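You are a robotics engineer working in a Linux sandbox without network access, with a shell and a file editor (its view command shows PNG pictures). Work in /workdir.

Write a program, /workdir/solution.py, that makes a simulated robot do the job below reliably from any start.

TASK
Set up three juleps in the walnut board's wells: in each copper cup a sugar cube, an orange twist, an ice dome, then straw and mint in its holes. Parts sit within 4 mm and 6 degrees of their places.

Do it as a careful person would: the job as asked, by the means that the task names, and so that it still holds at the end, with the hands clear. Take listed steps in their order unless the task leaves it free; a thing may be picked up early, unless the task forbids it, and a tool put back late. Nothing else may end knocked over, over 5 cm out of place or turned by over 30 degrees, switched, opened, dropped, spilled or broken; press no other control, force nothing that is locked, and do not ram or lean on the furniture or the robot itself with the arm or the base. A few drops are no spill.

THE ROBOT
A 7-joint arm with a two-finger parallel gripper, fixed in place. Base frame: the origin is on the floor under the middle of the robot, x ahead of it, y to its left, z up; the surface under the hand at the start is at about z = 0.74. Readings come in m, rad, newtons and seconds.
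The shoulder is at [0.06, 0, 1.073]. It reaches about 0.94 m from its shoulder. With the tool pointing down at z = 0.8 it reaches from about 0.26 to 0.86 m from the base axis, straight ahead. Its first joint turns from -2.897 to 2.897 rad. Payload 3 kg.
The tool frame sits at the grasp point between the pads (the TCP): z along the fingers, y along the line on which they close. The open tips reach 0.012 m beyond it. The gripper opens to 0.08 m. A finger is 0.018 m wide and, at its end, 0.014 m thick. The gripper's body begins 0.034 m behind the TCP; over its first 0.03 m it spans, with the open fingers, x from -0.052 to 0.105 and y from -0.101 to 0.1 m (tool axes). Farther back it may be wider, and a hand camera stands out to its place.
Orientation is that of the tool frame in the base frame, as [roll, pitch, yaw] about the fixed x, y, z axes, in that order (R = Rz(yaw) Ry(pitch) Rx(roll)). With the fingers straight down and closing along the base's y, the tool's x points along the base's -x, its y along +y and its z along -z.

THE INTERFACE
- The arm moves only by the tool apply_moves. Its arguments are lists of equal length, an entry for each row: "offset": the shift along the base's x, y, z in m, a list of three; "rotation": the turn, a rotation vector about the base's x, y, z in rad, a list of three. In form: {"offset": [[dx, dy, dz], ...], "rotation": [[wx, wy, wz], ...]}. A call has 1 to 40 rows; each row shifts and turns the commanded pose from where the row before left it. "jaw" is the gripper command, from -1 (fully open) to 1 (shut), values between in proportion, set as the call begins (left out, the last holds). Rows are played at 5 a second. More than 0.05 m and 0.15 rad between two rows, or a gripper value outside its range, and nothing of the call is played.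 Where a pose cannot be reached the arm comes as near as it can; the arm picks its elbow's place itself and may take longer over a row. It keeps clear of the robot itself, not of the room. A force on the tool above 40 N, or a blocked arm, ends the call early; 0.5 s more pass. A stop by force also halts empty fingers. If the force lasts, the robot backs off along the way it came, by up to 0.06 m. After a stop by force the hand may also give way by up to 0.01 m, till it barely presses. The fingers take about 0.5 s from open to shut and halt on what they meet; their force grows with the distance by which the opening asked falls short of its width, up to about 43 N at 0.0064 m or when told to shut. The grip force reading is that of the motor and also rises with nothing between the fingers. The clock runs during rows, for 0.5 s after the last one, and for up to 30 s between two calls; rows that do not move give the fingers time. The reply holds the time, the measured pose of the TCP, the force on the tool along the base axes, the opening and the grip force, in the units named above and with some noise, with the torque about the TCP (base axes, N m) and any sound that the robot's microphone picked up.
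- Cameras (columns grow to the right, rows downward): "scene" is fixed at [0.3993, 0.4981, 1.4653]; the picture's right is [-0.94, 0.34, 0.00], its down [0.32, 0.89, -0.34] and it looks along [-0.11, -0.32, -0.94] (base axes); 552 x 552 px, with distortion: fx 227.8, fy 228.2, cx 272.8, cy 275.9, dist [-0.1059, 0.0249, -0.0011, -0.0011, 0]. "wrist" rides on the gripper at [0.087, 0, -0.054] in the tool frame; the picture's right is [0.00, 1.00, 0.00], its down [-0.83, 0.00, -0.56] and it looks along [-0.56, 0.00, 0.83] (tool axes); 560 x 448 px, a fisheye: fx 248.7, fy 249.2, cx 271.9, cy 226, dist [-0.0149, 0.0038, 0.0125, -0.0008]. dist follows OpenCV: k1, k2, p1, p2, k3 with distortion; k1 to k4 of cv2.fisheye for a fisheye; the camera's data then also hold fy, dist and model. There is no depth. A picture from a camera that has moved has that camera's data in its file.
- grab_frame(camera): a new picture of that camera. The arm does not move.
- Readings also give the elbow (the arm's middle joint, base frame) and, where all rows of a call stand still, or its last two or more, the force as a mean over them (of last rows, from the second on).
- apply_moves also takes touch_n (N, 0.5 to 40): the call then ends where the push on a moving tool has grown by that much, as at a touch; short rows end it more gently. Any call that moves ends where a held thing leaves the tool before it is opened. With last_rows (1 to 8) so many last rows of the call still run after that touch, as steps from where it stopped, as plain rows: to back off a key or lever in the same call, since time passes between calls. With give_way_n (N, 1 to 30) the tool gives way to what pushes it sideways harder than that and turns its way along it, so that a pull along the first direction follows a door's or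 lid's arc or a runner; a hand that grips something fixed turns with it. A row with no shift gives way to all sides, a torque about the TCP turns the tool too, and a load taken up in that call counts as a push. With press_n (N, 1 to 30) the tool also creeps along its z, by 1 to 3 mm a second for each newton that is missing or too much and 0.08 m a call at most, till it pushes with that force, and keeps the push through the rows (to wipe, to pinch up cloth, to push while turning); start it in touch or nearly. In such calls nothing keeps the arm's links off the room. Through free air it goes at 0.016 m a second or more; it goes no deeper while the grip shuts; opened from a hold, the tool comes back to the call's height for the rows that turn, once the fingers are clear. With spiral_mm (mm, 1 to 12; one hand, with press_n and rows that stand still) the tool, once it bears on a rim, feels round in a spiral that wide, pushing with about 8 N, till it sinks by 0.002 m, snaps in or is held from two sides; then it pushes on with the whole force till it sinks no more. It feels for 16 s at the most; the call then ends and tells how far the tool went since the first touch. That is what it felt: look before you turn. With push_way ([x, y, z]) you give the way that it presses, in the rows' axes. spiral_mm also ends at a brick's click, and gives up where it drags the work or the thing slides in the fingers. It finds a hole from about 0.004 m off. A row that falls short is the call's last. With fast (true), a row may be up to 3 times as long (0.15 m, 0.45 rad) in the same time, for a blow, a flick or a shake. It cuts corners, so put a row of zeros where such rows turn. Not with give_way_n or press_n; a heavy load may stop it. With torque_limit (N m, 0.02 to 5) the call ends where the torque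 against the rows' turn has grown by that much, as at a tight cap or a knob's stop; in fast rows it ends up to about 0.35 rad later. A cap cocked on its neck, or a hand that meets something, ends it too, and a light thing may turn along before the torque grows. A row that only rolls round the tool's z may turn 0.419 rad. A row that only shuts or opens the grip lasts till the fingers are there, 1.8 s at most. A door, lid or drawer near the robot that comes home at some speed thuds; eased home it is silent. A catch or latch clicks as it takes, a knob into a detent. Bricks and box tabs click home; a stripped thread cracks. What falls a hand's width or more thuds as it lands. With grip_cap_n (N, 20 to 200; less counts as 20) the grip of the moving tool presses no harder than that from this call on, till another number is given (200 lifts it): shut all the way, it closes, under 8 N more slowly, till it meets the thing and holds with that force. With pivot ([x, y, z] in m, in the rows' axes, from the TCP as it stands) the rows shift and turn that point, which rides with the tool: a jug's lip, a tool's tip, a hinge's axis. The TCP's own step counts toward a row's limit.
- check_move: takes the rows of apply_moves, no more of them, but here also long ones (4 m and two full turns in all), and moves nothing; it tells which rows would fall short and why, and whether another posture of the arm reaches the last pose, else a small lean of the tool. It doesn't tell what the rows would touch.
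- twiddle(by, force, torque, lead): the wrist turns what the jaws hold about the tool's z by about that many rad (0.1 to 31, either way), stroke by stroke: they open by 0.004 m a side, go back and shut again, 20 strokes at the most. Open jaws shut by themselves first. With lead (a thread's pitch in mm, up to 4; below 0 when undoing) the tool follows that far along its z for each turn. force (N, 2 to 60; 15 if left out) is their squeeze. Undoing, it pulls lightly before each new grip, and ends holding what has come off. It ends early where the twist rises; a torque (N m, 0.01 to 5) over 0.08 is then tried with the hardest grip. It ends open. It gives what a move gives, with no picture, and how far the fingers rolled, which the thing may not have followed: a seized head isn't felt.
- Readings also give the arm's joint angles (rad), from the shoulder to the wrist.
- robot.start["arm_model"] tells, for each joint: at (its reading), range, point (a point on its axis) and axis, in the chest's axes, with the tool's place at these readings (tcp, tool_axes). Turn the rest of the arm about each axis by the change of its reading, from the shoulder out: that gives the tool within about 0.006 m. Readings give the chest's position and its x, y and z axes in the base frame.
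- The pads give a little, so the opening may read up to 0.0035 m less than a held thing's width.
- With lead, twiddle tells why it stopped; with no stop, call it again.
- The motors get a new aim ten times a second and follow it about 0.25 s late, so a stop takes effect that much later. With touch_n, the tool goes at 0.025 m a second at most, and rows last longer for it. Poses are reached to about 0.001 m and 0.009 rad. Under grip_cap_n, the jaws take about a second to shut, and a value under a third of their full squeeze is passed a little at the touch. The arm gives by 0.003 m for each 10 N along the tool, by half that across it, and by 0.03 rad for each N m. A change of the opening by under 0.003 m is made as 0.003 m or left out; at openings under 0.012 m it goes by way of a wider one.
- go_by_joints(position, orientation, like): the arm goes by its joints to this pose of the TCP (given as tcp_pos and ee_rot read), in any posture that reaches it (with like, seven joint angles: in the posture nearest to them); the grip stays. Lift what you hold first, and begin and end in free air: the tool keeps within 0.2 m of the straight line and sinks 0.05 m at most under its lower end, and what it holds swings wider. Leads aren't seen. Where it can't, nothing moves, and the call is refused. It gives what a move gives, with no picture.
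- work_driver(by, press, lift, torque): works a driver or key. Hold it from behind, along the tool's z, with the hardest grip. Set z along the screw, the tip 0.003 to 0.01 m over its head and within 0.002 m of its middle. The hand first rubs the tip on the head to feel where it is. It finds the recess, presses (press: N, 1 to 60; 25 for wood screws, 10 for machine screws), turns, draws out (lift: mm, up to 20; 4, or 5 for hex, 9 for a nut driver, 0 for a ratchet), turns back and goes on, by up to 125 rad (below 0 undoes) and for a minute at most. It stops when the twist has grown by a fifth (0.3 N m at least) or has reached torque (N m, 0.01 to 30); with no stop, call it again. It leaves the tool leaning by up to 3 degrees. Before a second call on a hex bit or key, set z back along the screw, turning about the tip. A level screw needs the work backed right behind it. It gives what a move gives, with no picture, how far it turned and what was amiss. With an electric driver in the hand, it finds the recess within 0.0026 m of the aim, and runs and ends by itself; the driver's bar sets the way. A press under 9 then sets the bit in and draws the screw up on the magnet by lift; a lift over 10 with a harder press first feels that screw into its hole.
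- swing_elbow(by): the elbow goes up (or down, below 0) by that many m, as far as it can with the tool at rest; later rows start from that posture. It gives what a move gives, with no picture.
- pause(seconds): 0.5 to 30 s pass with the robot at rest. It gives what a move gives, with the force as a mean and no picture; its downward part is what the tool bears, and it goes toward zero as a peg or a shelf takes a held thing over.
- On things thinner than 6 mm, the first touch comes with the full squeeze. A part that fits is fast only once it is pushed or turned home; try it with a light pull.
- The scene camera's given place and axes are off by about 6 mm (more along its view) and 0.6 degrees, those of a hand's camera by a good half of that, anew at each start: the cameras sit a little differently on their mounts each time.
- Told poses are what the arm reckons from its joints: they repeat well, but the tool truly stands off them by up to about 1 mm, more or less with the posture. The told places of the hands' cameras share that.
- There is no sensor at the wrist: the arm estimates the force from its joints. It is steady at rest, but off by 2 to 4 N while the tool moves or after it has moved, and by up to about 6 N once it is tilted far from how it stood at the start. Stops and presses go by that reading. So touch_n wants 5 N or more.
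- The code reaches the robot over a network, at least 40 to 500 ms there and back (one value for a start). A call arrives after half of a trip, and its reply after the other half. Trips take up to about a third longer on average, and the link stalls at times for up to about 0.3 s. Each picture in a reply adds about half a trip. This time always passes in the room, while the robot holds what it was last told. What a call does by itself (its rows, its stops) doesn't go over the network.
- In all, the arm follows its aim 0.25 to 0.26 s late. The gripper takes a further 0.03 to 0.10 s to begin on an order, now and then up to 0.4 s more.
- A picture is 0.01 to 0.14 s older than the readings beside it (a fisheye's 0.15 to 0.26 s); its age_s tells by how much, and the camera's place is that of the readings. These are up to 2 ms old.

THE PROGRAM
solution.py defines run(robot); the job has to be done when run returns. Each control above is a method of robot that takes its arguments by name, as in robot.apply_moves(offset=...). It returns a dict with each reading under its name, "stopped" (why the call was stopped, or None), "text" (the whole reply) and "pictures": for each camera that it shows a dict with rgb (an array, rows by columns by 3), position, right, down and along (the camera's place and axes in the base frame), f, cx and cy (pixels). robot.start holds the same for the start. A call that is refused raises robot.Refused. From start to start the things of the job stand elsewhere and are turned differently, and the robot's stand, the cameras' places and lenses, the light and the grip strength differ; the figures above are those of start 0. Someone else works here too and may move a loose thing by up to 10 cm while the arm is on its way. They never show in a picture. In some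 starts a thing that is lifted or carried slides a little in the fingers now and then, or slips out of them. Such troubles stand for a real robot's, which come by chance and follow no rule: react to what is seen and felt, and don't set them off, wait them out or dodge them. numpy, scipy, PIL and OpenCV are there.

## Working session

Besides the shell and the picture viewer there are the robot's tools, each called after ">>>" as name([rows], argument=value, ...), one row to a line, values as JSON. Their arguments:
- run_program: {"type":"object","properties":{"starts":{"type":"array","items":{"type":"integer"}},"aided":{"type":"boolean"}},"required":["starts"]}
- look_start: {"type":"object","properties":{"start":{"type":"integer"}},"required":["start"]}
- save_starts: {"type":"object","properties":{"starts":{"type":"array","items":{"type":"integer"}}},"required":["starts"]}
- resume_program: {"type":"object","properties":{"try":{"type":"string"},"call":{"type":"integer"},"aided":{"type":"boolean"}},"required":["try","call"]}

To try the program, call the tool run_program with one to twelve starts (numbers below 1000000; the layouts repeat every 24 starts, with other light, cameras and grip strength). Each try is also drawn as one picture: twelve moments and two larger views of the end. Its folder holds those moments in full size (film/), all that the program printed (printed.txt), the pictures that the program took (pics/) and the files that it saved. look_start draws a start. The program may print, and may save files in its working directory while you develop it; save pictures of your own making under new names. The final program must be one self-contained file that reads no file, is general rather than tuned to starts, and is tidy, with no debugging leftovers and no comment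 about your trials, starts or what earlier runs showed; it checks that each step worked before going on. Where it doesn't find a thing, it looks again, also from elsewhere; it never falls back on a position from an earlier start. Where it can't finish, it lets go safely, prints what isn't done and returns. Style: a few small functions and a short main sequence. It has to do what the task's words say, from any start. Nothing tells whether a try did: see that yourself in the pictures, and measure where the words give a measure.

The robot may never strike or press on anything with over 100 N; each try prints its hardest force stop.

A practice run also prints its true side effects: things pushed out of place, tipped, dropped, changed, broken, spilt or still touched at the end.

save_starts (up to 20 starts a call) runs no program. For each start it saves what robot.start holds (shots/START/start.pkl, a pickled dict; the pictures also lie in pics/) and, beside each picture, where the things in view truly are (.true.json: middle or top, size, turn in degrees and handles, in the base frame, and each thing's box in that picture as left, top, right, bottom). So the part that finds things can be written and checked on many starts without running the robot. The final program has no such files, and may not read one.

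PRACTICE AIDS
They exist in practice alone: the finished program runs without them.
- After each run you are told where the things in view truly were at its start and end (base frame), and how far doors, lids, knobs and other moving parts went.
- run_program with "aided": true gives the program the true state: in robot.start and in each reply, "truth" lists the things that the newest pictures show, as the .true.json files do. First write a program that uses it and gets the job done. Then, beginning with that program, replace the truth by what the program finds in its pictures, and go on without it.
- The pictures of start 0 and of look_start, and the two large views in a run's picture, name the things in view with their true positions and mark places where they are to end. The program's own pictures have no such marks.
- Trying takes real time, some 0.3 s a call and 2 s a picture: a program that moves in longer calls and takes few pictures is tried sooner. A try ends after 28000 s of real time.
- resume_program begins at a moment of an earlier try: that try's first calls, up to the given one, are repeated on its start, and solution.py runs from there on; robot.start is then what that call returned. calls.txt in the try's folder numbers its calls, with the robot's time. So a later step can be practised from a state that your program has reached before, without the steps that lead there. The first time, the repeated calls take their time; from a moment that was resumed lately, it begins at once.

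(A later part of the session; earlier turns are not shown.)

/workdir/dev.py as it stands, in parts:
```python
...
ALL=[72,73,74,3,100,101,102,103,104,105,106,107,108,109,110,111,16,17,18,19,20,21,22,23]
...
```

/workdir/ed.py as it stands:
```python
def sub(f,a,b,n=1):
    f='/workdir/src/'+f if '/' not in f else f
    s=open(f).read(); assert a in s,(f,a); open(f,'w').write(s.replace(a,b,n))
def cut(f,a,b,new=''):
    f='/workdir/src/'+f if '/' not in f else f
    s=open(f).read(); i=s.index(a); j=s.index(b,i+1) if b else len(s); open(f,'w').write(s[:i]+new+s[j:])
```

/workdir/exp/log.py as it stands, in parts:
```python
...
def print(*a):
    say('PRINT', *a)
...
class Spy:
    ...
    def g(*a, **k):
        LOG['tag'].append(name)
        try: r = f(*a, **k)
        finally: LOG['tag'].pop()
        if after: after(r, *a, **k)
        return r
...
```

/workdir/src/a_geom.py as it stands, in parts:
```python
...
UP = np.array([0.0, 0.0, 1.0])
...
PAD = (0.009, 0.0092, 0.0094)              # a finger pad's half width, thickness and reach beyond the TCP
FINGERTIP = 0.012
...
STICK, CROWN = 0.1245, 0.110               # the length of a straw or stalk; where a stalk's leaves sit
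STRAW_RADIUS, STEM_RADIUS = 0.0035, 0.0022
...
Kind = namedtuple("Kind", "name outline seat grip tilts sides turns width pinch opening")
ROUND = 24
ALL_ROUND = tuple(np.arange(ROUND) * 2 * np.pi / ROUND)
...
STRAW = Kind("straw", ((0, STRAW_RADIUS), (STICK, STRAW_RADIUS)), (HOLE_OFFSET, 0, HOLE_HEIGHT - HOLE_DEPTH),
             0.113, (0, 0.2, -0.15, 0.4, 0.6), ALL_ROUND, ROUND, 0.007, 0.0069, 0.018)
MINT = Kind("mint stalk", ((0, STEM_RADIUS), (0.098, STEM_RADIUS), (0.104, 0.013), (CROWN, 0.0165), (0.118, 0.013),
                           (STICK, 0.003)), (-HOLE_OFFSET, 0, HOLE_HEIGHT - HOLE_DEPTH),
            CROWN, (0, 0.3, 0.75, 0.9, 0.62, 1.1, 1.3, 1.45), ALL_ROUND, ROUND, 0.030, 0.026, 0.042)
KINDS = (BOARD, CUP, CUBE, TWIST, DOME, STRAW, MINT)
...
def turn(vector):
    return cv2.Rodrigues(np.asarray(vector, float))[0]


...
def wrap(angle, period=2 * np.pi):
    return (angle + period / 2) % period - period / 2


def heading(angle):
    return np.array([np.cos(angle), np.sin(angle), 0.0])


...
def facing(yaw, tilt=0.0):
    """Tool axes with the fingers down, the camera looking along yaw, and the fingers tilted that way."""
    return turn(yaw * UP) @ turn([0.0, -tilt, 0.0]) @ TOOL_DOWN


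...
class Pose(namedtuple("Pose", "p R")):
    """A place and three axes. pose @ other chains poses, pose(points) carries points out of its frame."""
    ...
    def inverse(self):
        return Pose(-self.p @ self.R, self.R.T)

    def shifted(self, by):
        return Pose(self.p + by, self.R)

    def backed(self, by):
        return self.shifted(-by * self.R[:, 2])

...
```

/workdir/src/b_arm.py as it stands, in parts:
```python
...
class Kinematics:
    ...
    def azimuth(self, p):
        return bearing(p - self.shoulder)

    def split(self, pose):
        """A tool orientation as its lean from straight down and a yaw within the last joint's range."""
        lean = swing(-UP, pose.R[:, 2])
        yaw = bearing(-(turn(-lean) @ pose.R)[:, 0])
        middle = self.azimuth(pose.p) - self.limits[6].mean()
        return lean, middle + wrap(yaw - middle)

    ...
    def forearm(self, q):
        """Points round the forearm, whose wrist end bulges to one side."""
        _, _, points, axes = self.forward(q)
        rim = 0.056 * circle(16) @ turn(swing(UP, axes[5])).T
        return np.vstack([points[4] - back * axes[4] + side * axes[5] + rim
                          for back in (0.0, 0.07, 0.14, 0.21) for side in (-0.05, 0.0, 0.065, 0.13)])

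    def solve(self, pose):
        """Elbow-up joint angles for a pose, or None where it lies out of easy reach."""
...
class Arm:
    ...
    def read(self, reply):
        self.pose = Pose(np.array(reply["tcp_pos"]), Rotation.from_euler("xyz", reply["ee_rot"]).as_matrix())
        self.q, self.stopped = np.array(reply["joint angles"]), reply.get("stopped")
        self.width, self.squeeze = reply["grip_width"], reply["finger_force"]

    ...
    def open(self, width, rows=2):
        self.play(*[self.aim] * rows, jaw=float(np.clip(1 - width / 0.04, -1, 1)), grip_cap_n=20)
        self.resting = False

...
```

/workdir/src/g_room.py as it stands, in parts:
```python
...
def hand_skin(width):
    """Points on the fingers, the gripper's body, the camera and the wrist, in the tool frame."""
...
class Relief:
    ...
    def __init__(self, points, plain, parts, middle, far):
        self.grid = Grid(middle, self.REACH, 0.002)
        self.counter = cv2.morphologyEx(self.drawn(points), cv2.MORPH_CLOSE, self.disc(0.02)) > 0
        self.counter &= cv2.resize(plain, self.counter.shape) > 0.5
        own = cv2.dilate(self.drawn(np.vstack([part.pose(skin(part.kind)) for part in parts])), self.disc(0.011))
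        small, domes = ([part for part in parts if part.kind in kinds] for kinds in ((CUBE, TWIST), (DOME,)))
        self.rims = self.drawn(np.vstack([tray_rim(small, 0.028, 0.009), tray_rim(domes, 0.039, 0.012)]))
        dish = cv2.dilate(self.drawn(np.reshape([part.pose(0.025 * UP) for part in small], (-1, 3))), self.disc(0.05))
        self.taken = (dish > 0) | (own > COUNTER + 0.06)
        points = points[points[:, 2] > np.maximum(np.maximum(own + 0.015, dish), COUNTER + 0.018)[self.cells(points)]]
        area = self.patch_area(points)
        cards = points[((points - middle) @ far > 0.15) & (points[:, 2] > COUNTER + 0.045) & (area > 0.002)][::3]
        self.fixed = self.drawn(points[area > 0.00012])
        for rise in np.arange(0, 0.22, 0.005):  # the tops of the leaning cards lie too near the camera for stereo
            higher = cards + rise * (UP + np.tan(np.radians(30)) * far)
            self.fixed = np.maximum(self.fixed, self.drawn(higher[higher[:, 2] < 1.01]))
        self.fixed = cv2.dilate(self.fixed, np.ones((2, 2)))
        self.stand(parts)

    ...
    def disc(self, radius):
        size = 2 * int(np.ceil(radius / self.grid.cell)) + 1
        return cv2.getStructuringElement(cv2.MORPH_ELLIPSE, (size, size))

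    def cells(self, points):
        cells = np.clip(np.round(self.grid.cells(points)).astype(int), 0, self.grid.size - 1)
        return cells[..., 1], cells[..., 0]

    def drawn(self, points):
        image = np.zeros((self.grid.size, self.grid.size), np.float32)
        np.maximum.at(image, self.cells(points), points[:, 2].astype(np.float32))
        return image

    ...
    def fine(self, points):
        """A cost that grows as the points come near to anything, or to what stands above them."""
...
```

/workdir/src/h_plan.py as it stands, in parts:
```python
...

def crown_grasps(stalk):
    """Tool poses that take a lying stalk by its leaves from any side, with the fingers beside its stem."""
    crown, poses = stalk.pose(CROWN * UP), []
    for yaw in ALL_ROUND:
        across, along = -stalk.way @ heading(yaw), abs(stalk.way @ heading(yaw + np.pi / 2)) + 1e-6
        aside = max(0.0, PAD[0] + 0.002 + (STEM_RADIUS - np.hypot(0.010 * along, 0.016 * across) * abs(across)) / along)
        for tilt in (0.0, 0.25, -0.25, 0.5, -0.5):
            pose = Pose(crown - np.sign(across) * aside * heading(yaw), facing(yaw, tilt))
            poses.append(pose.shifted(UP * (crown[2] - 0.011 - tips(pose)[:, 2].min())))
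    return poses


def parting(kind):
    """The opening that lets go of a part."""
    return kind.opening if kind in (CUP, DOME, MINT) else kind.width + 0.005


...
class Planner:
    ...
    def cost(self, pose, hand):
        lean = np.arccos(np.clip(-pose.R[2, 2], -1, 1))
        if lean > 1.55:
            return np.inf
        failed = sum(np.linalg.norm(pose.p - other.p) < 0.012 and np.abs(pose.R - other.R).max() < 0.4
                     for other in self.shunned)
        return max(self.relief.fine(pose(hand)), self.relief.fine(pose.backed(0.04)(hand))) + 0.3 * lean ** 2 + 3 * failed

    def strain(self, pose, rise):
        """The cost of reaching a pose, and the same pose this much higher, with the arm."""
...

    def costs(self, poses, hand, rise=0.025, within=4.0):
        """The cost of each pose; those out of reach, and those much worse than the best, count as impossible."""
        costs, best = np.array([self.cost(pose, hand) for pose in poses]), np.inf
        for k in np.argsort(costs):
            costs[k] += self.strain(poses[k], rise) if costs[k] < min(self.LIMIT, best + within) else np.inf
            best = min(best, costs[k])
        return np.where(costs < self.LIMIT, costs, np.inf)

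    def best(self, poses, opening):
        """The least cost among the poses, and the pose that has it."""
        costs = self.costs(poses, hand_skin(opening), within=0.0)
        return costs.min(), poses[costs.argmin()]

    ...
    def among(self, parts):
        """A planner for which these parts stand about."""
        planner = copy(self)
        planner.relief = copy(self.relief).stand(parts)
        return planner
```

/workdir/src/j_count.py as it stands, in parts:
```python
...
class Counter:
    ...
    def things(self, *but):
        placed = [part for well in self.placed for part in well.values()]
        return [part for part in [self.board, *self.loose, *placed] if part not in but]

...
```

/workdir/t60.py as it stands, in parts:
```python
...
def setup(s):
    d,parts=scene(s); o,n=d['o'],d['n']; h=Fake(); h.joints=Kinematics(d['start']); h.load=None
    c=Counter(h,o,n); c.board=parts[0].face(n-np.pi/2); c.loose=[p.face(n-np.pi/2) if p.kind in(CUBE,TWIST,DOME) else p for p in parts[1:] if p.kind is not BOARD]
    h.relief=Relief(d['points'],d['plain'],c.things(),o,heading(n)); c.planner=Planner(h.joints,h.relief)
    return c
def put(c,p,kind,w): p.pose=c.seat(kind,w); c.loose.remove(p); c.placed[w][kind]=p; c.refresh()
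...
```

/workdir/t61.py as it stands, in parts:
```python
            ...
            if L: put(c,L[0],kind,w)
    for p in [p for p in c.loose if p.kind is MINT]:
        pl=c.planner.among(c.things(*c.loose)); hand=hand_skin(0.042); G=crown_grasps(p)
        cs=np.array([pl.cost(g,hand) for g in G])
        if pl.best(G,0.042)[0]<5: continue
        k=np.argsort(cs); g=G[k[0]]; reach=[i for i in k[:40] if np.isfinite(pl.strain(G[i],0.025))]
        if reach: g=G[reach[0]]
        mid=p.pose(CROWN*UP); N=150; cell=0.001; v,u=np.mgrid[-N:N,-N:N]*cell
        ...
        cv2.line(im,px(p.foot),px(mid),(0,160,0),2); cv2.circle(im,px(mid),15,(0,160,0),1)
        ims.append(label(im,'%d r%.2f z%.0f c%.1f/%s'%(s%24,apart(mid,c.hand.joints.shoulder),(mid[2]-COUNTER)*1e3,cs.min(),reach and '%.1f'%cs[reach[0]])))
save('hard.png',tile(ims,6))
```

View /workdir/v/hard.png

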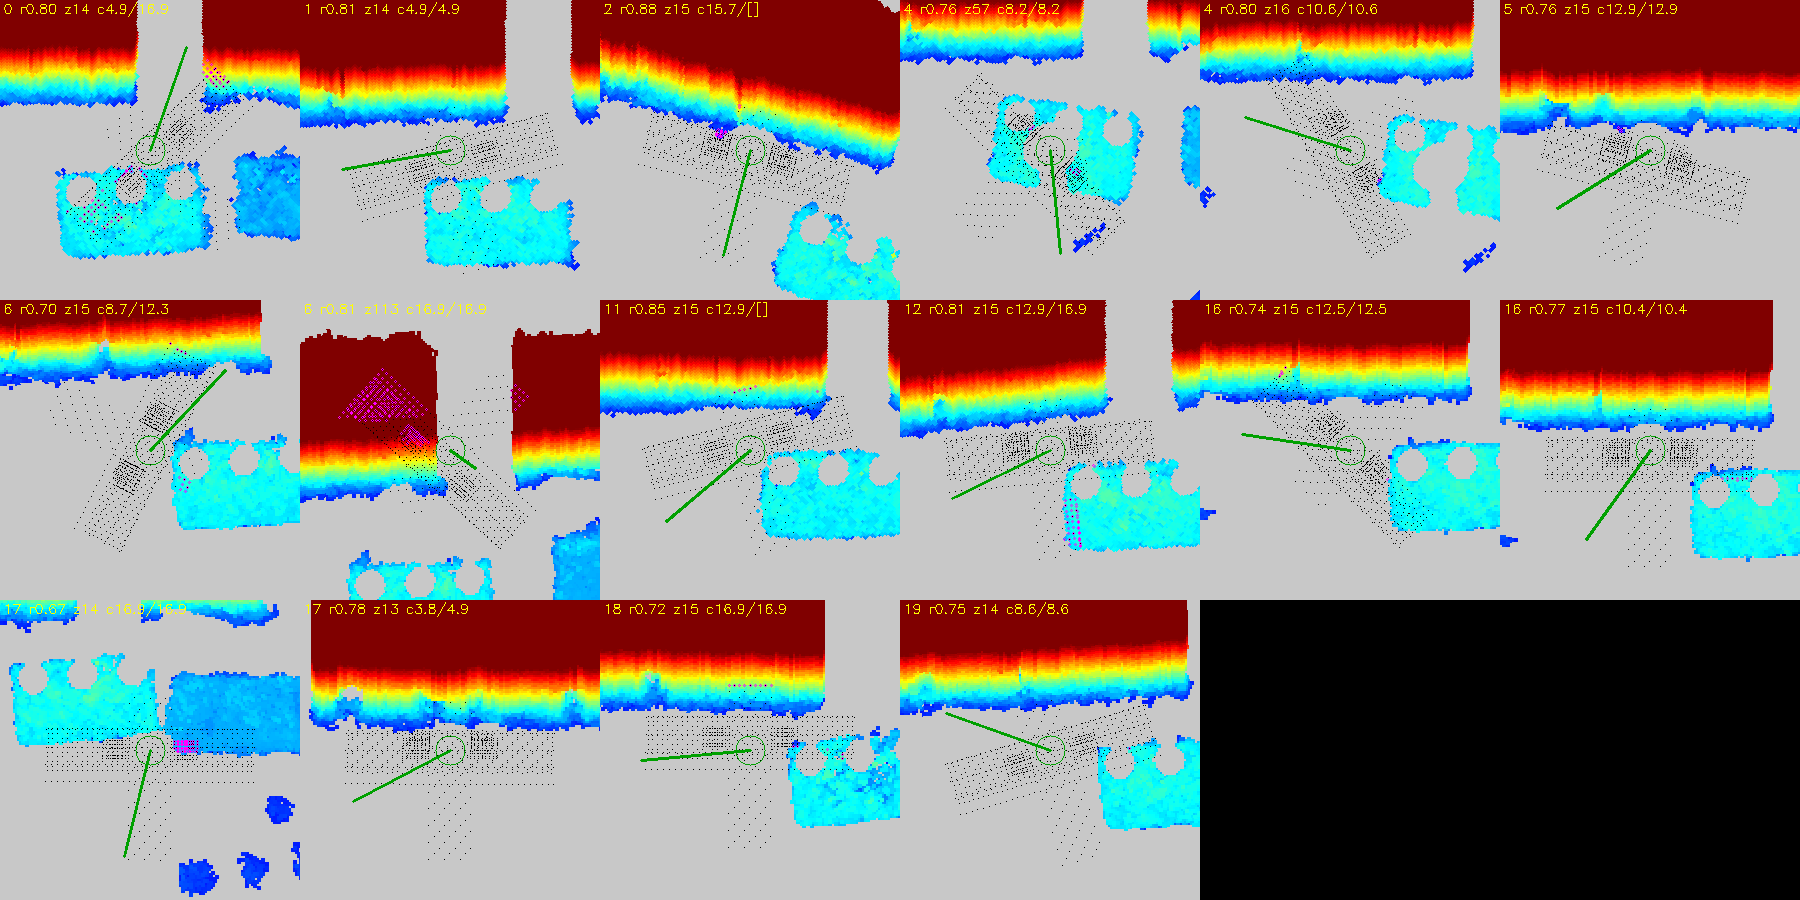

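```bash
cd /workdir; python3 - <<'E'
from ed import *
cut('h_plan.py','def crown_grasps','def parting','''def girth(part, tool):
    """How wide a part is between the pads of a tool at this pose. A stalk's crown is a little flattened."""
    return part.kind.width * (1 - 0.2 * (part.kind is MINT) * (part.way @ tool.R[:, 1]) ** 2)


def crown_grasps(stalk):
    """Tool poses that take a lying stalk by its leaves from any side, with the fingers beside its stem,
    each with a cost for how near to the pads' edges it holds them."""
    crown, options = stalk.pose(CROWN * UP), []
    for yaw, tilt, roll in product(ALL_ROUND, (0.0, 0.25, -0.25, 0.5, -0.5, 0.75, -0.75), (0.0, 0.2, -0.2)):
        R = facing(yaw, tilt) @ turn([roll, 0.0, 0.0])
        stem = np.outer(np.linspace(-0.06, -0.01, 26), stalk.way @ R)
        stem = stem[np.abs(stem[:, 1]) > 0.010]
        for aside, depth in product((0.0, 0.006, -0.006, 0.0125, -0.0125), (0.001, 0.0065)):
            pose = Pose(crown - R @ [aside, 0.0, depth], R)
            beside = np.maximum(np.abs(stem[:, 0] + aside) - PAD[0], stem[:, 2] + depth - FINGERTIP)
            if (beside[np.abs(stem[:, 1]) < 0.036] > STEM_RADIUS + 0.001).all():
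                options.append((pose, 0.5 * abs(roll) + 60 * abs(aside) + 100 * depth + 0.6 * (abs(aside) > PAD[0])))
    return options


''')
sub('a_geom.py','ALL_ROUND, ROUND, 0.030, 0.026, 0.042)','ALL_ROUND, ROUND, 0.030, 0.026, 0.039)')
sub('a_geom.py','''MINT = Kind("mint stalk", ((0, STEM_RADIUS), (0.098, STEM_RADIUS), (0.104, 0.013), (CROWN, 0.0165), (0.118, 0.013),
                           (STICK, 0.003))''','''MINT = Kind("mint stalk", ((0, STEM_RADIUS), (0.098, STEM_RADIUS), (0.103, 0.012), (CROWN, 0.0155), (0.118, 0.012),
                           (STICK, 0.003))''')
sub('h_plan.py','''    def costs(self, poses, hand, rise=0.025, within=4.0):
        """The cost of each pose; those out of reach, and those much worse than the best, count as impossible."""
        costs, best = np.array([self.cost(pose, hand) for pose in poses]), np.inf
''','''    def costs(self, poses, hand, rise=0.025, within=4.0, extra=0.0):
        """The cost of each pose; those out of reach, and those much worse than the best, count as impossible."""
        costs, best = np.array([self.cost(pose, hand) for pose in poses]) + extra, np.inf
''')
sub('h_plan.py','''    def best(self, poses, opening):
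        """The least cost among the poses, and the pose that has it."""
        costs = self.costs(poses, hand_skin(opening), within=0.0)
''','''    def best(self, options, opening):
        """The least cost among poses that each bring a cost of their own, and the pose that has it."""
        poses, extra = zip(*options)
        costs = self.costs(poses, hand_skin(opening), within=0.0, extra=extra)
''')
sub('g_room.py','''        self.fixed = cv2.dilate(self.fixed, np.ones((2, 2)))
''','''        block = [part.pose(0.036 * UP) for part in parts if part.kind in (STRAW, MINT) and part.way[2] > 0.99]
        self.fixed = np.maximum(cv2.dilate(self.fixed, np.ones((2, 2))),
                                cv2.dilate(self.drawn(np.reshape(block, (-1, 3))), self.disc(0.012)))
''')
s=open('t61.py').read()
s=s.replace("G=crown_grasps(p)\n        cs=np.array([pl.cost(g,hand) for g in G])\n        if pl.best(G,0.042)[0]<5: continue\n        k=np.argsort(cs); g=G[k[0]]; reach=[i for i in k[:40] if np.isfinite(pl.strain(G[i],0.025))]\n        if reach: g=G[reach[0]]",
"O=crown_grasps(p); t=time.time(); cost,g=pl.best(O,0.039); o=g.inverse()(p.pose(CROWN*UP))*1e3; print(s%24,len(O),'%.1f %.0fs'%(cost,time.time()-t),o,'lean %.2f'%np.arccos(-g.R[2,2]),flush=True)\n        if cost<4: continue").replace("hand_skin(0.042)","hand_skin(0.039)").replace("c%.1f/%s'","c%.1f'").replace("cs.min(),reach and '%.1f'%cs[reach[0]]","cost")
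s=s.replace("for p in [p for p in c.loose if p.kind is MINT]:","for p in [p for p in c.loose if p.kind is MINT and (p.middle-c.middle)@heading(c.far)>-0.05]:")
open('t61.py','w').write(s)
E
time python3 t61.py
```

```text
0 2722 0.7 1s [-6.  0.  1.] lean 0.00
0 2716 9.9 1s [-12.5  -0.    6.5] lean 0.25
1 2746 inf 1s [0. 0. 1.] lean 0.00
2 2704 inf 1s [6. 0. 1.] lean 0.00
2 2740 1.2 1s [-6.  -0.   6.5] lean 0.32
3 2694 3.5 2s [-12.5   0.    6.5] lean 0.20
4 2884 2.4 2s [-6.   0.   6.5] lean 0.77
4 2688 1.4 1s [ 0.  -0.   6.5] lean 0.20
5 2652 5.1 1s [6.  0.  6.5] lean 0.20
5 2704 inf 1s [6. 0. 1.] lean 0.00
6 2606 1.7 1s [-6.   0.   6.5] lean 0.20
6 5040 1.7 3s [-6.   0.   6.5] lean 0.50
9 2708 2.2 1s [-12.5  -0.    6.5] lean 0.20
9 2736 1.7 1s [6.  0.  6.5] lean 0.20
11 2662 2.2 1s [-12.5   0.    6.5] lean 0.00
11 2652 inf 1s [0. 0. 1.] lean 0.00
12 2746 1.6 1s [-6.   0.   6.5] lean 0.20
12 2740 4.1 1s [-12.5   0.    6.5] lean 0.20
16 2648 2.6 1s [-6.   0.   6.5] lean 0.77
16 2670 5.6 1s [6.  0.  6.5] lean 0.25
17 2706 4.5 1s [-12.5   0.    6.5] lean 0.25
17 2688 inf 1s [12.5  0.   1. ] lean 0.00
18 2738 inf 1s [12.5  0.   1. ] lean 0.00
19 2730 2.0 1s [0.  0.  6.5] lean 0.20
19 2728 0.9 1s [6. 0. 1.] lean 0.25
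20 2744 1.1 1s [-6.  0.  1.] lean 0.00
20 2660 0.8 1s [0. 0. 1.] lean 0.50
real	0m49.870s
user	0m49.440s
sys	0m0.196s
```

View /workdir/v/hard.png

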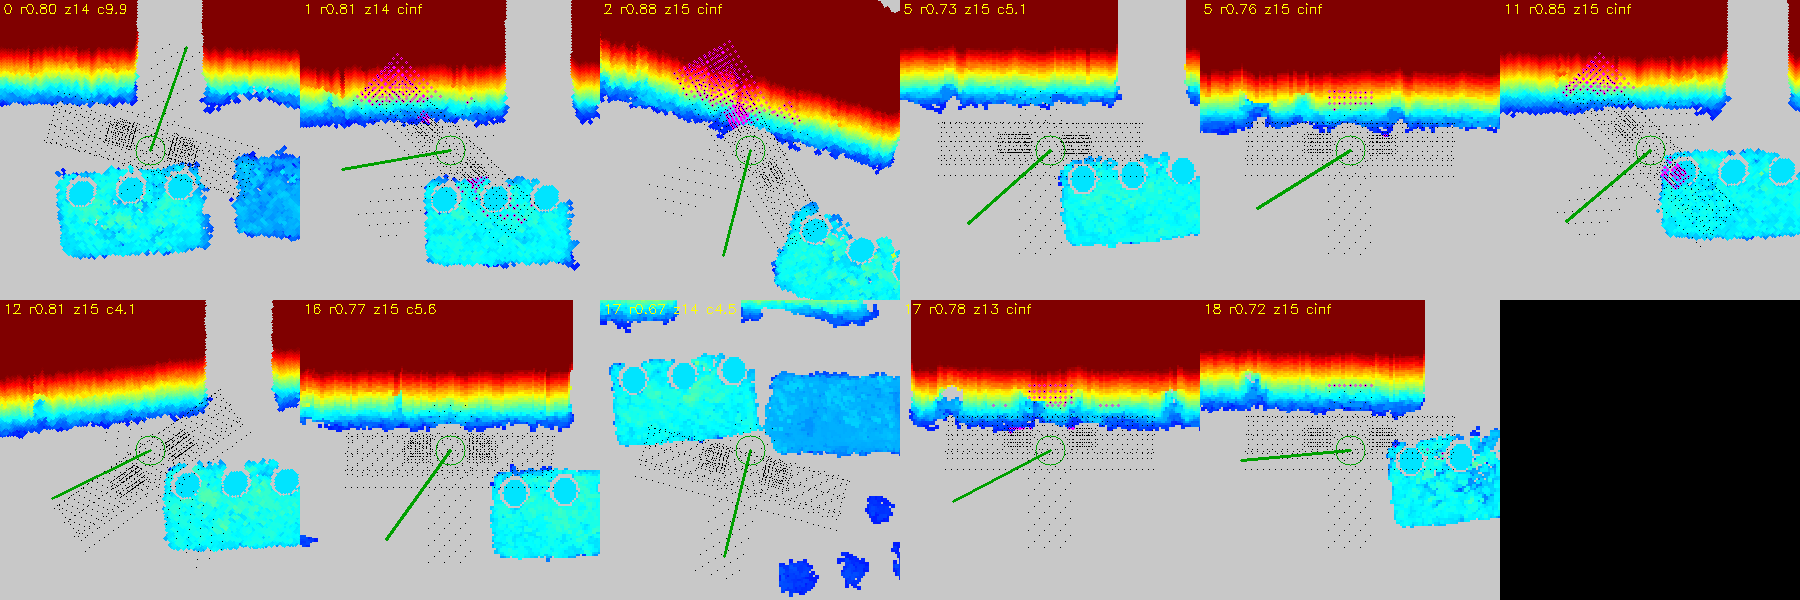

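```bash
cd /workdir; cat > t62.py <<'E'
from t60 import *
for s in ALL:
    if s%24 not in (0,1,2,5,11,17,18): continue
    c=setup(s)
    for kind in KINDS[1:6]:
        for w in (2,1,0):
            L=[p for p in c.loose if p.kind is kind]
            if L: put(c,L[0],kind,w)
    for p in [p for p in c.loose if p.kind is MINT and (p.middle-c.middle)@heading(c.far)>-0.05]:
        pl=c.planner.among(c.things(*c.loose)); hand=hand_skin(0.039); O=crown_grasps(p)
        if pl.best(O,0.039)[0]<7: continue
        cs=np.array([pl.cost(g,hand)+e for g,e in O]); n=0; print('layout',s%24,'far-az %.2f'%(c.far-c.hand.joints.azimuth(p.middle)))
        for i in np.argsort(cs)[:400]:
            g=O[i][0]; J=c.hand.joints; qs=[J.solve(x) for x in (g,g.backed(0.03),g.shifted(0.025*UP))]
            ok=all(q is not None for q in qs)
            if ok or i==cs.argmin():
                lean,yaw=J.split(g); z=g.R[:,2]
                txt=''
                if ok:
                    fa=J.forearm(qs[0]); dep=pl.relief.ceilings[0][pl.relief.cells(fa)]-fa[:,2]; k=dep.argmax()
                    txt='fore %.1f depth %.0f at z %.3f k%d/%d q4 %.2f'%(pl.relief.fine(fa),dep.max()*1e3,fa[k,2],k//64,k//16%4,qs[0][3])
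                print('   c %.1f yaw-far %.2f z(far,left) %.2f %.2f'%(cs[i],wrap(yaw-c.far),z@heading(c.far),z@heading(c.far+np.pi/2)),[q is not None for q in qs],txt); n+=1
            if n>=4: break
E
time python3 t62.py
```

```text
layout 0 far-az 0.17
   c 1.7 yaw-far -0.01 z(far,left) 0.00 0.00 [False, False, False] 
   c 6.9 yaw-far 2.87 z(far,left) 0.24 -0.07 [True, True, True] fore 0.2 depth -26 at z 0.969 k2/3 q4 1.05
   c 9.9 yaw-far -0.01 z(far,left) -0.00 -0.20 [True, True, True] fore 0.2 depth -67 at z 0.941 k2/3 q4 0.61
   c 10.8 yaw-far 2.84 z(far,left) 0.18 -0.26 [True, True, True] fore 4.9 depth -40 at z 0.913 k1/3 q4 0.99
layout 1 far-az -0.08
   c 17.0 yaw-far -0.77 z(far,left) 0.00 0.00 [False, False, False] 
   c 17.0 yaw-far 2.11 z(far,left) 0.13 -0.21 [True, True, True] fore 4.3 depth -24 at z 0.967 k1/3 q4 0.80
   c 17.0 yaw-far 2.37 z(far,left) 0.18 -0.17 [True, True, True] fore 1.4 depth -47 at z 0.990 k1/3 q4 0.94
   c 17.0 yaw-far -1.03 z(far,left) 0.13 -0.21 [True, True, True] fore 4.3 depth -24 at z 0.967 k1/3 q4 0.80
layout 2 far-az 0.15
   c 4.8 yaw-far -0.25 z(far,left) 0.24 -0.06 [False, False, False] 
   c 13.5 yaw-far 3.07 z(far,left) 0.67 -0.19 [True, True, True] fore 4.9 depth -19 at z 0.892 k2/2 q4 0.85
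   c 13.8 yaw-far 2.89 z(far,left) 0.66 -0.17 [True, True, True] fore 16.9 depth 48 at z 0.896 k2/3 q4 0.82
   c 14.7 yaw-far -0.25 z(far,left) 0.46 -0.12 [True, True, True] fore 0.2 depth -60 at z 0.920 k2/3 q4 0.72
layout 5 far-az -0.22
   c 5.6 yaw-far 3.14 z(far,left) 0.68 -0.00 [True, True, True] fore 16.9 depth 57 at z 0.807 k0/0 q4 1.61
   c 6.0 yaw-far -0.03 z(far,left) 0.24 -0.20 [True, True, True] fore 4.9 depth -36 at z 0.888 k0/3 q4 1.35
   c 9.5 yaw-far -0.00 z(far,left) 0.48 -0.00 [True, True, True] fore 16.9 depth 55 at z 0.889 k1/3 q4 1.59
   c 9.9 yaw-far -0.21 z(far,left) 0.51 0.07 [True, True, True] fore 16.9 depth 23 at z 0.849 k0/3 q4 1.61
layout 11 far-az -0.06
   c 9.9 yaw-far 0.23 z(far,left) 0.28 -0.13 [False, True, False] 
   c 16.1 yaw-far -2.94 z(far,left) 0.50 -0.07 [True, True, True] fore 16.9 depth 34 at z 0.840 k0/3 q4 0.95
   c 16.1 yaw-far -2.88 z(far,left) 0.46 0.12 [True, True, True] fore 0.7 depth -22 at z 0.884 k0/2 q4 0.90
   c 17.4 yaw-far -0.01 z(far,left) 0.48 -0.00 [True, True, True] fore 16.9 depth 71 at z 0.872 k0/3 q4 0.93
layout 17 far-az -0.31
   c 5.1 yaw-far 3.14 z(far,left) 0.68 -0.00 [True, True, True] fore 16.9 depth 21 at z 0.852 k0/3 q4 1.35
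   c 6.8 yaw-far 2.70 z(far,left) 0.68 -0.16 [True, True, True] fore 16.9 depth 16 at z 0.859 k1/3 q4 1.40
   c 6.9 yaw-far -2.88 z(far,left) 0.66 0.18 [True, True, True] fore 16.9 depth 117 at z 0.827 k0/2 q4 1.57
   c 7.1 yaw-far 0.21 z(far,left) 0.51 -0.07 [True, True, True] fore 16.9 depth 48 at z 0.816 k0/3 q4 1.43
layout 18 far-az -0.06
   c 5.1 yaw-far 2.17 z(far,left) 0.51 -0.48 [True, True, True] fore 16.9 depth 28 at z 0.827 k0/3 q4 1.63
   c 6.2 yaw-far 2.54 z(far,left) 0.48 -0.51 [True, True, True] fore 4.9 depth -6 at z 0.879 k1/3 q4 1.62
   c 7.2 yaw-far 2.17 z(far,left) 0.51 -0.48 [True, True, True] fore 16.9 depth 20 at z 0.839 k0/3 q4 1.63
   c 11.4 yaw-far 3.09 z(far,left) 0.47 -0.20 [True, True, True] fore 4.9 depth -5 at z 0.879 k1/3 q4 1.65
real	0m33.842s
user	0m33.751s
sys	0m0.070s
```

```bash
cd /workdir; ls; wc -l src/*.py; cat src/a_geom.py src/b_arm.py
```

```text
base.py
cam.py
data
dev.py
ed.py
exp
lg.sh
lr.sh
mk.sh
o0
o1
old
pics
runs
shots
solution.py
src
src_v1
start0
survey_prog.py
t1.py
t10.py
t11.py
t12.py
t13.py
t14.py
t15.py
t16.py
t2.py
t20.py
t21.py
t22.py
t23.py
t24.py
t25.py
t26.py
t27.py
t28.py
t29.py
t3.py
t30.py
t31.py
t32.py
t33.py
t34.py
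t35.py
t36.py
t37.py
t38.py
t39.py
t4.py
t40.py
t41.py
t5.py
t50.py
t51.py
t52.py
t53.py
t54.py
t55.py
t56.py
t57.py
t58.py
t59.py
t6.py
t60.py
t61.py
t62.py
t7.py
t8.py
t9.py
tools_show.py
toy
v
vv.py
vw.py
  178 src/a_geom.py
  150 src/b_arm.py
  148 src/c_pic.py
  101 src/d_cal.py
  226 src/e_find.py
  201 src/f_stick.py
  150 src/g_room.py
  118 src/h_plan.py
  187 src/i_hand.py
  106 src/j_count.py
  342 src/k_job.py
 1907 total
"""Sets up three juleps in the walnut board's wells, as the recipe card shows them.

The hand camera surveys the counter and finds the parts. Each part is then looked at closely, gripped in
a way that keeps the hand clear at both ends, put in its place and checked there.
"""
from collections import namedtuple
from contextlib import suppress
from copy import copy
from itertools import chain, islice, product

import cv2
import numpy as np
from scipy import ndimage
from scipy.optimize import least_squares
from scipy.spatial.transform import Rotation

UP = np.array([0.0, 0.0, 1.0])
TOOL_DOWN = np.diag([-1.0, 1.0, -1.0])
LENS = np.array([0.087, 0.0, -0.054])      # the hand camera's nominal place in the tool frame
PAD = (0.009, 0.0092, 0.0094)              # a finger pad's half width, thickness and reach beyond the TCP
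FINGERTIP = 0.012

COUNTER = 0.74
FLOOR = 0.004                              # the thickness of a cup's floor, of the dish and of the ice pan
BOARD_SIZE = (0.135, 0.0475, 0.022)        # half length, half width, height
WELL_PITCH, WELL_RADIUS, WELL_DEPTH = 0.088, 0.0264, 0.010
CUP_HEIGHT, CUP_MOUTH, CUP_FOOT = 0.095, 0.0282, 0.0242
HOLE_HEIGHT, HOLE_DEPTH, HOLE_OFFSET, HOLE_RADIUS = 0.078, 0.056, 0.0125, 0.0041
CUBE_SIDE, TWIST_TOP = 0.015, 0.0115
STICK, CROWN = 0.1245, 0.110               # the length of a straw or stalk; where a stalk's leaves sit
STRAW_RADIUS, STEM_RADIUS = 0.0035, 0.0022

# outline: (height, radius) pairs. seat: where its foot belongs, in the frame of what carries it.
# grip: the height at which it is held. tilts: of the tool against its axis, the best first.
# sides: the yaws at which it can be gripped. turns: in how many positions round its axis it looks the same.
# width: between the pads. pinch: the opening asked to hold it. opening: to reach round it.
Kind = namedtuple("Kind", "name outline seat grip tilts sides turns width pinch opening")
ROUND = 24
ALL_ROUND = tuple(np.arange(ROUND) * 2 * np.pi / ROUND)
BOARD = Kind("walnut board", None, None, None, None, None, 2, None, None, None)
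CUP = Kind("copper cup", ((0, 0.026), (CUP_HEIGHT, 0.030)), (0, 0, BOARD_SIZE[2] - WELL_DEPTH),
           0.084, (0, 0.2, -0.2, 0.4, -0.4, 0.6, -0.6, 0.8, 1.0), ALL_ROUND, ROUND, 0.0585, 0.054, 0.072)
CUBE = Kind("sugar cube", ((0, 0.0105), (CUBE_SIDE, 0.0105)), (0, -0.009, FLOOR),
            0.0178, (0,), ALL_ROUND[::6], 4, 0.0144, 0.011, 0.024)
TWIST = Kind("orange twist", ((0, 0.012), (0.014, 0.012)), (-0.0012, 0.0095, FLOOR),
             0.0145, (0,), ALL_ROUND[::12], 1, 0.0144, 0.011, 0.023)
DOME = Kind("ice dome", ((0, 0.023), (0.05, 0.026), (0.052, 0.029), (0.066, 0.026), (0.076, 0.016), (0.08, 0.003)),
            (0, 0, 0.045), 0.056, (0, 0.15, -0.15, 0.3, -0.3, 0.55, 0.8, 1.0), ALL_ROUND[1::2], 2, 0.056, 0.051, 0.068)
STRAW = Kind("straw", ((0, STRAW_RADIUS), (STICK, STRAW_RADIUS)), (HOLE_OFFSET, 0, HOLE_HEIGHT - HOLE_DEPTH),
             0.113, (0, 0.2, -0.15, 0.4, 0.6), ALL_ROUND, ROUND, 0.007, 0.0069, 0.018)
MINT = Kind("mint stalk", ((0, STEM_RADIUS), (0.098, STEM_RADIUS), (0.103, 0.012), (CROWN, 0.0155), (0.118, 0.012),
                           (STICK, 0.003)), (-HOLE_OFFSET, 0, HOLE_HEIGHT - HOLE_DEPTH),
            CROWN, (0, 0.3, 0.75, 0.9, 0.62, 1.1, 1.3, 1.45), ALL_ROUND, ROUND, 0.030, 0.026, 0.039)
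KINDS = (BOARD, CUP, CUBE, TWIST, DOME, STRAW, MINT)


# ------------------------------------------------------------------ geometry

def unit(v):
    v = np.asarray(v, float)
    return v / (np.linalg.norm(v, axis=-1, keepdims=True) + 1e-12)


def turn(vector):
    return cv2.Rodrigues(np.asarray(vector, float))[0]


def turn_vector(matrix):
    return Rotation.from_matrix(matrix).as_rotvec()


def wrap(angle, period=2 * np.pi):
    return (angle + period / 2) % period - period / 2


def heading(angle):
    return np.array([np.cos(angle), np.sin(angle), 0.0])


def bearing(v):
    return np.arctan2(v[1], v[0])


def at_height(p, z):
    return np.array([p[0], p[1], z])


def apart(a, b):
    """Distance between two places, seen from above."""
    return np.hypot(a[0] - b[0], a[1] - b[1])


def facing(yaw, tilt=0.0):
    """Tool axes with the fingers down, the camera looking along yaw, and the fingers tilted that way."""
    return turn(yaw * UP) @ turn([0.0, -tilt, 0.0]) @ TOOL_DOWN


def swing(a, b):
    """The shortest rotation vector that turns direction a into direction b."""
    axis = np.cross(a, b)
    return unit(axis) * np.arctan2(np.linalg.norm(axis), np.dot(a, b))


def ramp(x, low, high):
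    """Goes from 0 at low to 1 at high."""
    return np.clip((x - low) / (high - low), 0.0, 1.0)


def circle(count):
    """Level directions all round."""
    angles = np.arange(count) * 2 * np.pi / count
    return np.c_[np.cos(angles), np.sin(angles), np.zeros(count)]


def ring_round(way, radius):
    """Eight offsets round a direction."""
    return radius * circle(8) @ turn(swing(UP, way)).T


def box_skin(low, high, step):
    """Points on the faces of a box."""
    axes = [np.linspace(a, b, int(abs(b - a) / step) + 2) for a, b in zip(low, high)]
    points = np.stack(np.meshgrid(*axes), -1).reshape(-1, 3)
    return points[((points == low) | (points == high)).any(1)]


def thinned(points, cell):
    """One point from each small cube of space."""
    return points[np.unique(np.round(points / cell) @ [1e8, 1e4, 1.0], return_index=True)[1]]


class Pose(namedtuple("Pose", "p R")):
    """A place and three axes. pose @ other chains poses, pose(points) carries points out of its frame."""

    def __matmul__(self, other):
        return Pose(self.p + self.R @ other.p, self.R @ other.R)

    def __call__(self, points):
        return self.p + np.asarray(points) @ self.R.T

    def inverse(self):
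        return Pose(-self.p @ self.R, self.R.T)

    def shifted(self, by):
        return Pose(self.p + by, self.R)

    def backed(self, by):
        return self.shifted(-by * self.R[:, 2])

    def spun(self, angle):
        return Pose(self.p, self.R @ turn(angle * UP))


class Part:
    """A thing of the job. Its frame sits under its middle, z along its axis, x to the right once it is in place."""

    def __init__(self, kind, foot, yaw=0.0, way=UP, quality=1.0):
        self.kind, self.quality = kind, quality
        self.pose = Pose(np.array(foot, float), turn(swing(UP, way)) @ turn(yaw * UP))

    foot = property(lambda self: self.pose.p)
    way = property(lambda self: self.pose.R[:, 2])
    yaw = property(lambda self: bearing(self.pose.R[:, 0]))
    middle = property(lambda self: self.pose(UP * (self.kind.outline[-1][0] / 2 if self.kind.outline else 0.0)))

    def face(self, yaw):
        """Of the positions that the pictures can't tell apart, takes the one nearest to yaw."""
        self.pose = self.pose.spun(yaw + wrap(self.yaw - yaw, 2 * np.pi / max(self.kind.turns, 2)) - self.yaw)
        return self


def skin(kind, step=0.0015):
    """Points on the surface of a thing, in its own frame."""
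    if kind is BOARD:
        return box_skin([-BOARD_SIZE[0], -BOARD_SIZE[1], BOARD_SIZE[2]], BOARD_SIZE, step)
    corners = np.array([(0.0, 0.0), *kind.outline, (kind.outline[-1][0], 0.0)])
    rings = np.vstack([np.linspace(a, b, int(np.linalg.norm(b - a) / step) + 2) for a, b in zip(corners, corners[1:])])
    return np.vstack([height * UP + radius * circle(int(2 * np.pi * radius / step) + 3) for height, radius in rings])


# ------------------------------------------------------------------ the arm

class Kinematics:
    """The arm's joints, to tell beforehand which poses it can reach."""

    def __init__(self, start):
        model = start["arm_model"]
        chest = np.array(start["chest position"])
        self.zero = np.array(model["at"])
        self.limits = np.array(model["range"])
        self.points = np.array(model["point"]) + chest
        self.axes = unit(model["axis"])
        self.tcp = np.array(model["tcp"]) + chest
        self.tool = Rotation.from_euler("xyz", start["ee_rot"]).as_matrix()
        self.shoulder = self.points[0]

    def forward(self, q):
        R, t, points, axes = np.eye(3), np.zeros(3), [], []
        for point, axis, angle in zip(self.points, self.axes, q - self.zero):
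            points.append(R @ point + t)
            axes.append(R @ axis)
            R = R @ turn(axis * angle)
            t = points[-1] - R @ point
        return R @ self.tcp + t, R @ self.tool, np.array(points), np.array(axes)

    def azimuth(self, p):
        return bearing(p - self.shoulder)

    def split(self, pose):
        """A tool orientation as its lean from straight down and a yaw within the last joint's range."""
        lean = swing(-UP, pose.R[:, 2])
        yaw = bearing(-(turn(-lean) @ pose.R)[:, 0])
        middle = self.azimuth(pose.p) - self.limits[6].mean()
        return lean, middle + wrap(yaw - middle)

    def swivel(self, q):
        """How far the elbow is swung aside from its highest place."""
        shoulder, elbow, wrist = self.forward(q)[2][[0, 3, 4]]
        normal = unit(np.cross(wrist - shoulder, elbow - shoulder))
        return np.arcsin(abs(normal[2]) / np.hypot(*unit(wrist - shoulder)[:2]) / 1.001)

    def forearm(self, q):
        """Points round the forearm, whose wrist end bulges to one side."""
        _, _, points, axes = self.forward(q)
        rim = 0.056 * circle(16) @ turn(swing(UP, axes[5])).T
        return np.vstack([points[4] - back * axes[4] + side * axes[5] + rim
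                          for back in (0.0, 0.07, 0.14, 0.21) for side in (-0.05, 0.0, 0.065, 0.13)])

    def solve(self, pose):
        """Elbow-up joint angles for a pose, or None where it lies out of easy reach."""
        low, high = self.limits[:, 0] + 0.06, self.limits[:, 1] - 0.06
        low[2:4], high[2] = (-0.1, 0.56), 0.1
        azimuth = self.azimuth(pose.p)
        q = np.array([azimuth, 0.4, 0.0, 1.9, 0.0, 0.8, azimuth - self.split(pose)[1]])
        for _ in range(60):
            q = np.clip(q, low, high)
            here, axes_now, points, axes = self.forward(q)
            error = np.r_[pose.p - here, 0.3 * turn_vector(pose.R @ axes_now.T)]
            if np.linalg.norm(error) < 5e-4:
                return q
            J = np.vstack([np.cross(axes, here - points).T, 0.3 * axes.T])
            step = J.T @ np.linalg.solve(J @ J.T + 2e-4 * np.eye(6), error)
            J[:, ((q <= low) & (step < 0)) | ((q >= high) & (step > 0))] = 0.0
            step = J.T @ np.linalg.solve(J @ J.T + 2e-4 * np.eye(6), error)
            q = q + step * min(1.0, 0.4 / (np.abs(step).max() + 1e-9))
        return None


class Arm:
    """Moves the tool to absolute poses and keeps the newest readings."""

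    def __init__(self, robot):
        self.robot = robot
        self.joints = Kinematics(robot.start)
        self.read(robot.start)
        self.aim, self.resting = self.pose, False

    def read(self, reply):
        self.pose = Pose(np.array(reply["tcp_pos"]), Rotation.from_euler("xyz", reply["ee_rot"]).as_matrix())
        self.q, self.stopped = np.array(reply["joint angles"]), reply.get("stopped")
        self.width, self.squeeze = reply["grip_width"], reply["finger_force"]

    def steps(self, start, end, stride):
        """Poses from start to end, near enough to each other to be rows."""
        (lean0, yaw0), (lean1, yaw1) = self.joints.split(start), self.joints.split(end)
        angle = np.linalg.norm(lean1 - lean0) + abs(yaw1 - yaw0)
        count = int(np.ceil(max(np.linalg.norm(end.p - start.p) / stride, angle / 0.14, 1)))
        return [Pose(start.p + (end.p - start.p) * s,
                     turn(lean0 + (lean1 - lean0) * s) @ facing(yaw0 + (yaw1 - yaw0) * s))
                for s in np.arange(1, count + 1) / count]

    def miss(self):
        """How far the tool stands from its aim, a turn of a tenth of a radian counting as a centimetre."""
        return max(np.linalg.norm(self.pose.p - self.aim.p), 0.1 * np.linalg.norm(turn_vector(self.pose.R @ self.aim.R.T)))

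    def play(self, *poses, stride=0.04, **options):
        """Sends the rows that lead through the poses; tells whether they all ran."""
        path = [self.aim]
        for pose in poses:
            path += self.steps(path[-1], pose, stride)
        self.resting = len(poses) > 2 and poses[-1] is poses[-3]
        for first in range(0, len(path) - 1, 40):
            part = path[first:first + 41]
            self.read(self.robot.apply_moves(
                offset=[(b.p - a.p).tolist() for a, b in zip(part, part[1:])],
                rotation=[turn_vector(b.R @ a.R.T).tolist() for a, b in zip(part, part[1:])], **options))
            self.aim = part[-1]
            if self.stopped or self.miss() > 0.012:
                self.aim, self.resting = self.pose, False
                return False
        return True

    def move(self, *poses, **options):
        """Goes through the poses, making up for a small shortfall; tells whether the last one was reached."""
        for _ in range(3):
            if not self.play(*poses, **options):
                return False
            if self.miss() < 0.002:
                return True
            self.aim, poses = self.pose, poses[-1:]
        return False

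    def feel(self, *poses):
        """Goes slowly through the poses; tells whether it got there without touching anything."""
        return self.play(*poses, touch_n=6)

    def rest(self):
        if not self.resting:
            self.play(self.aim, self.aim, self.aim)

    def open(self, width, rows=2):
        self.play(*[self.aim] * rows, jaw=float(np.clip(1 - width / 0.04, -1, 1)), grip_cap_n=20)
        self.resting = False

    def by_joints(self, pose):
        """Goes to a pose in free air and takes the elbow-up posture there."""
        like = self.joints.solve(pose)
        if like is not None:
            with suppress(self.robot.Refused):
                self.read(self.robot.go_by_joints(position=pose.p.tolist(), like=like.tolist(),
                                                  orientation=Rotation.from_matrix(pose.R).as_euler("xyz").tolist()))
                self.aim, self.resting = self.pose, False

    def raise_elbow(self):
        if self.joints.swivel(self.q) > 0.15:
            with suppress(self.robot.Refused):
                self.read(self.robot.swing_elbow(by=0.2))
                self.move(self.aim)
```

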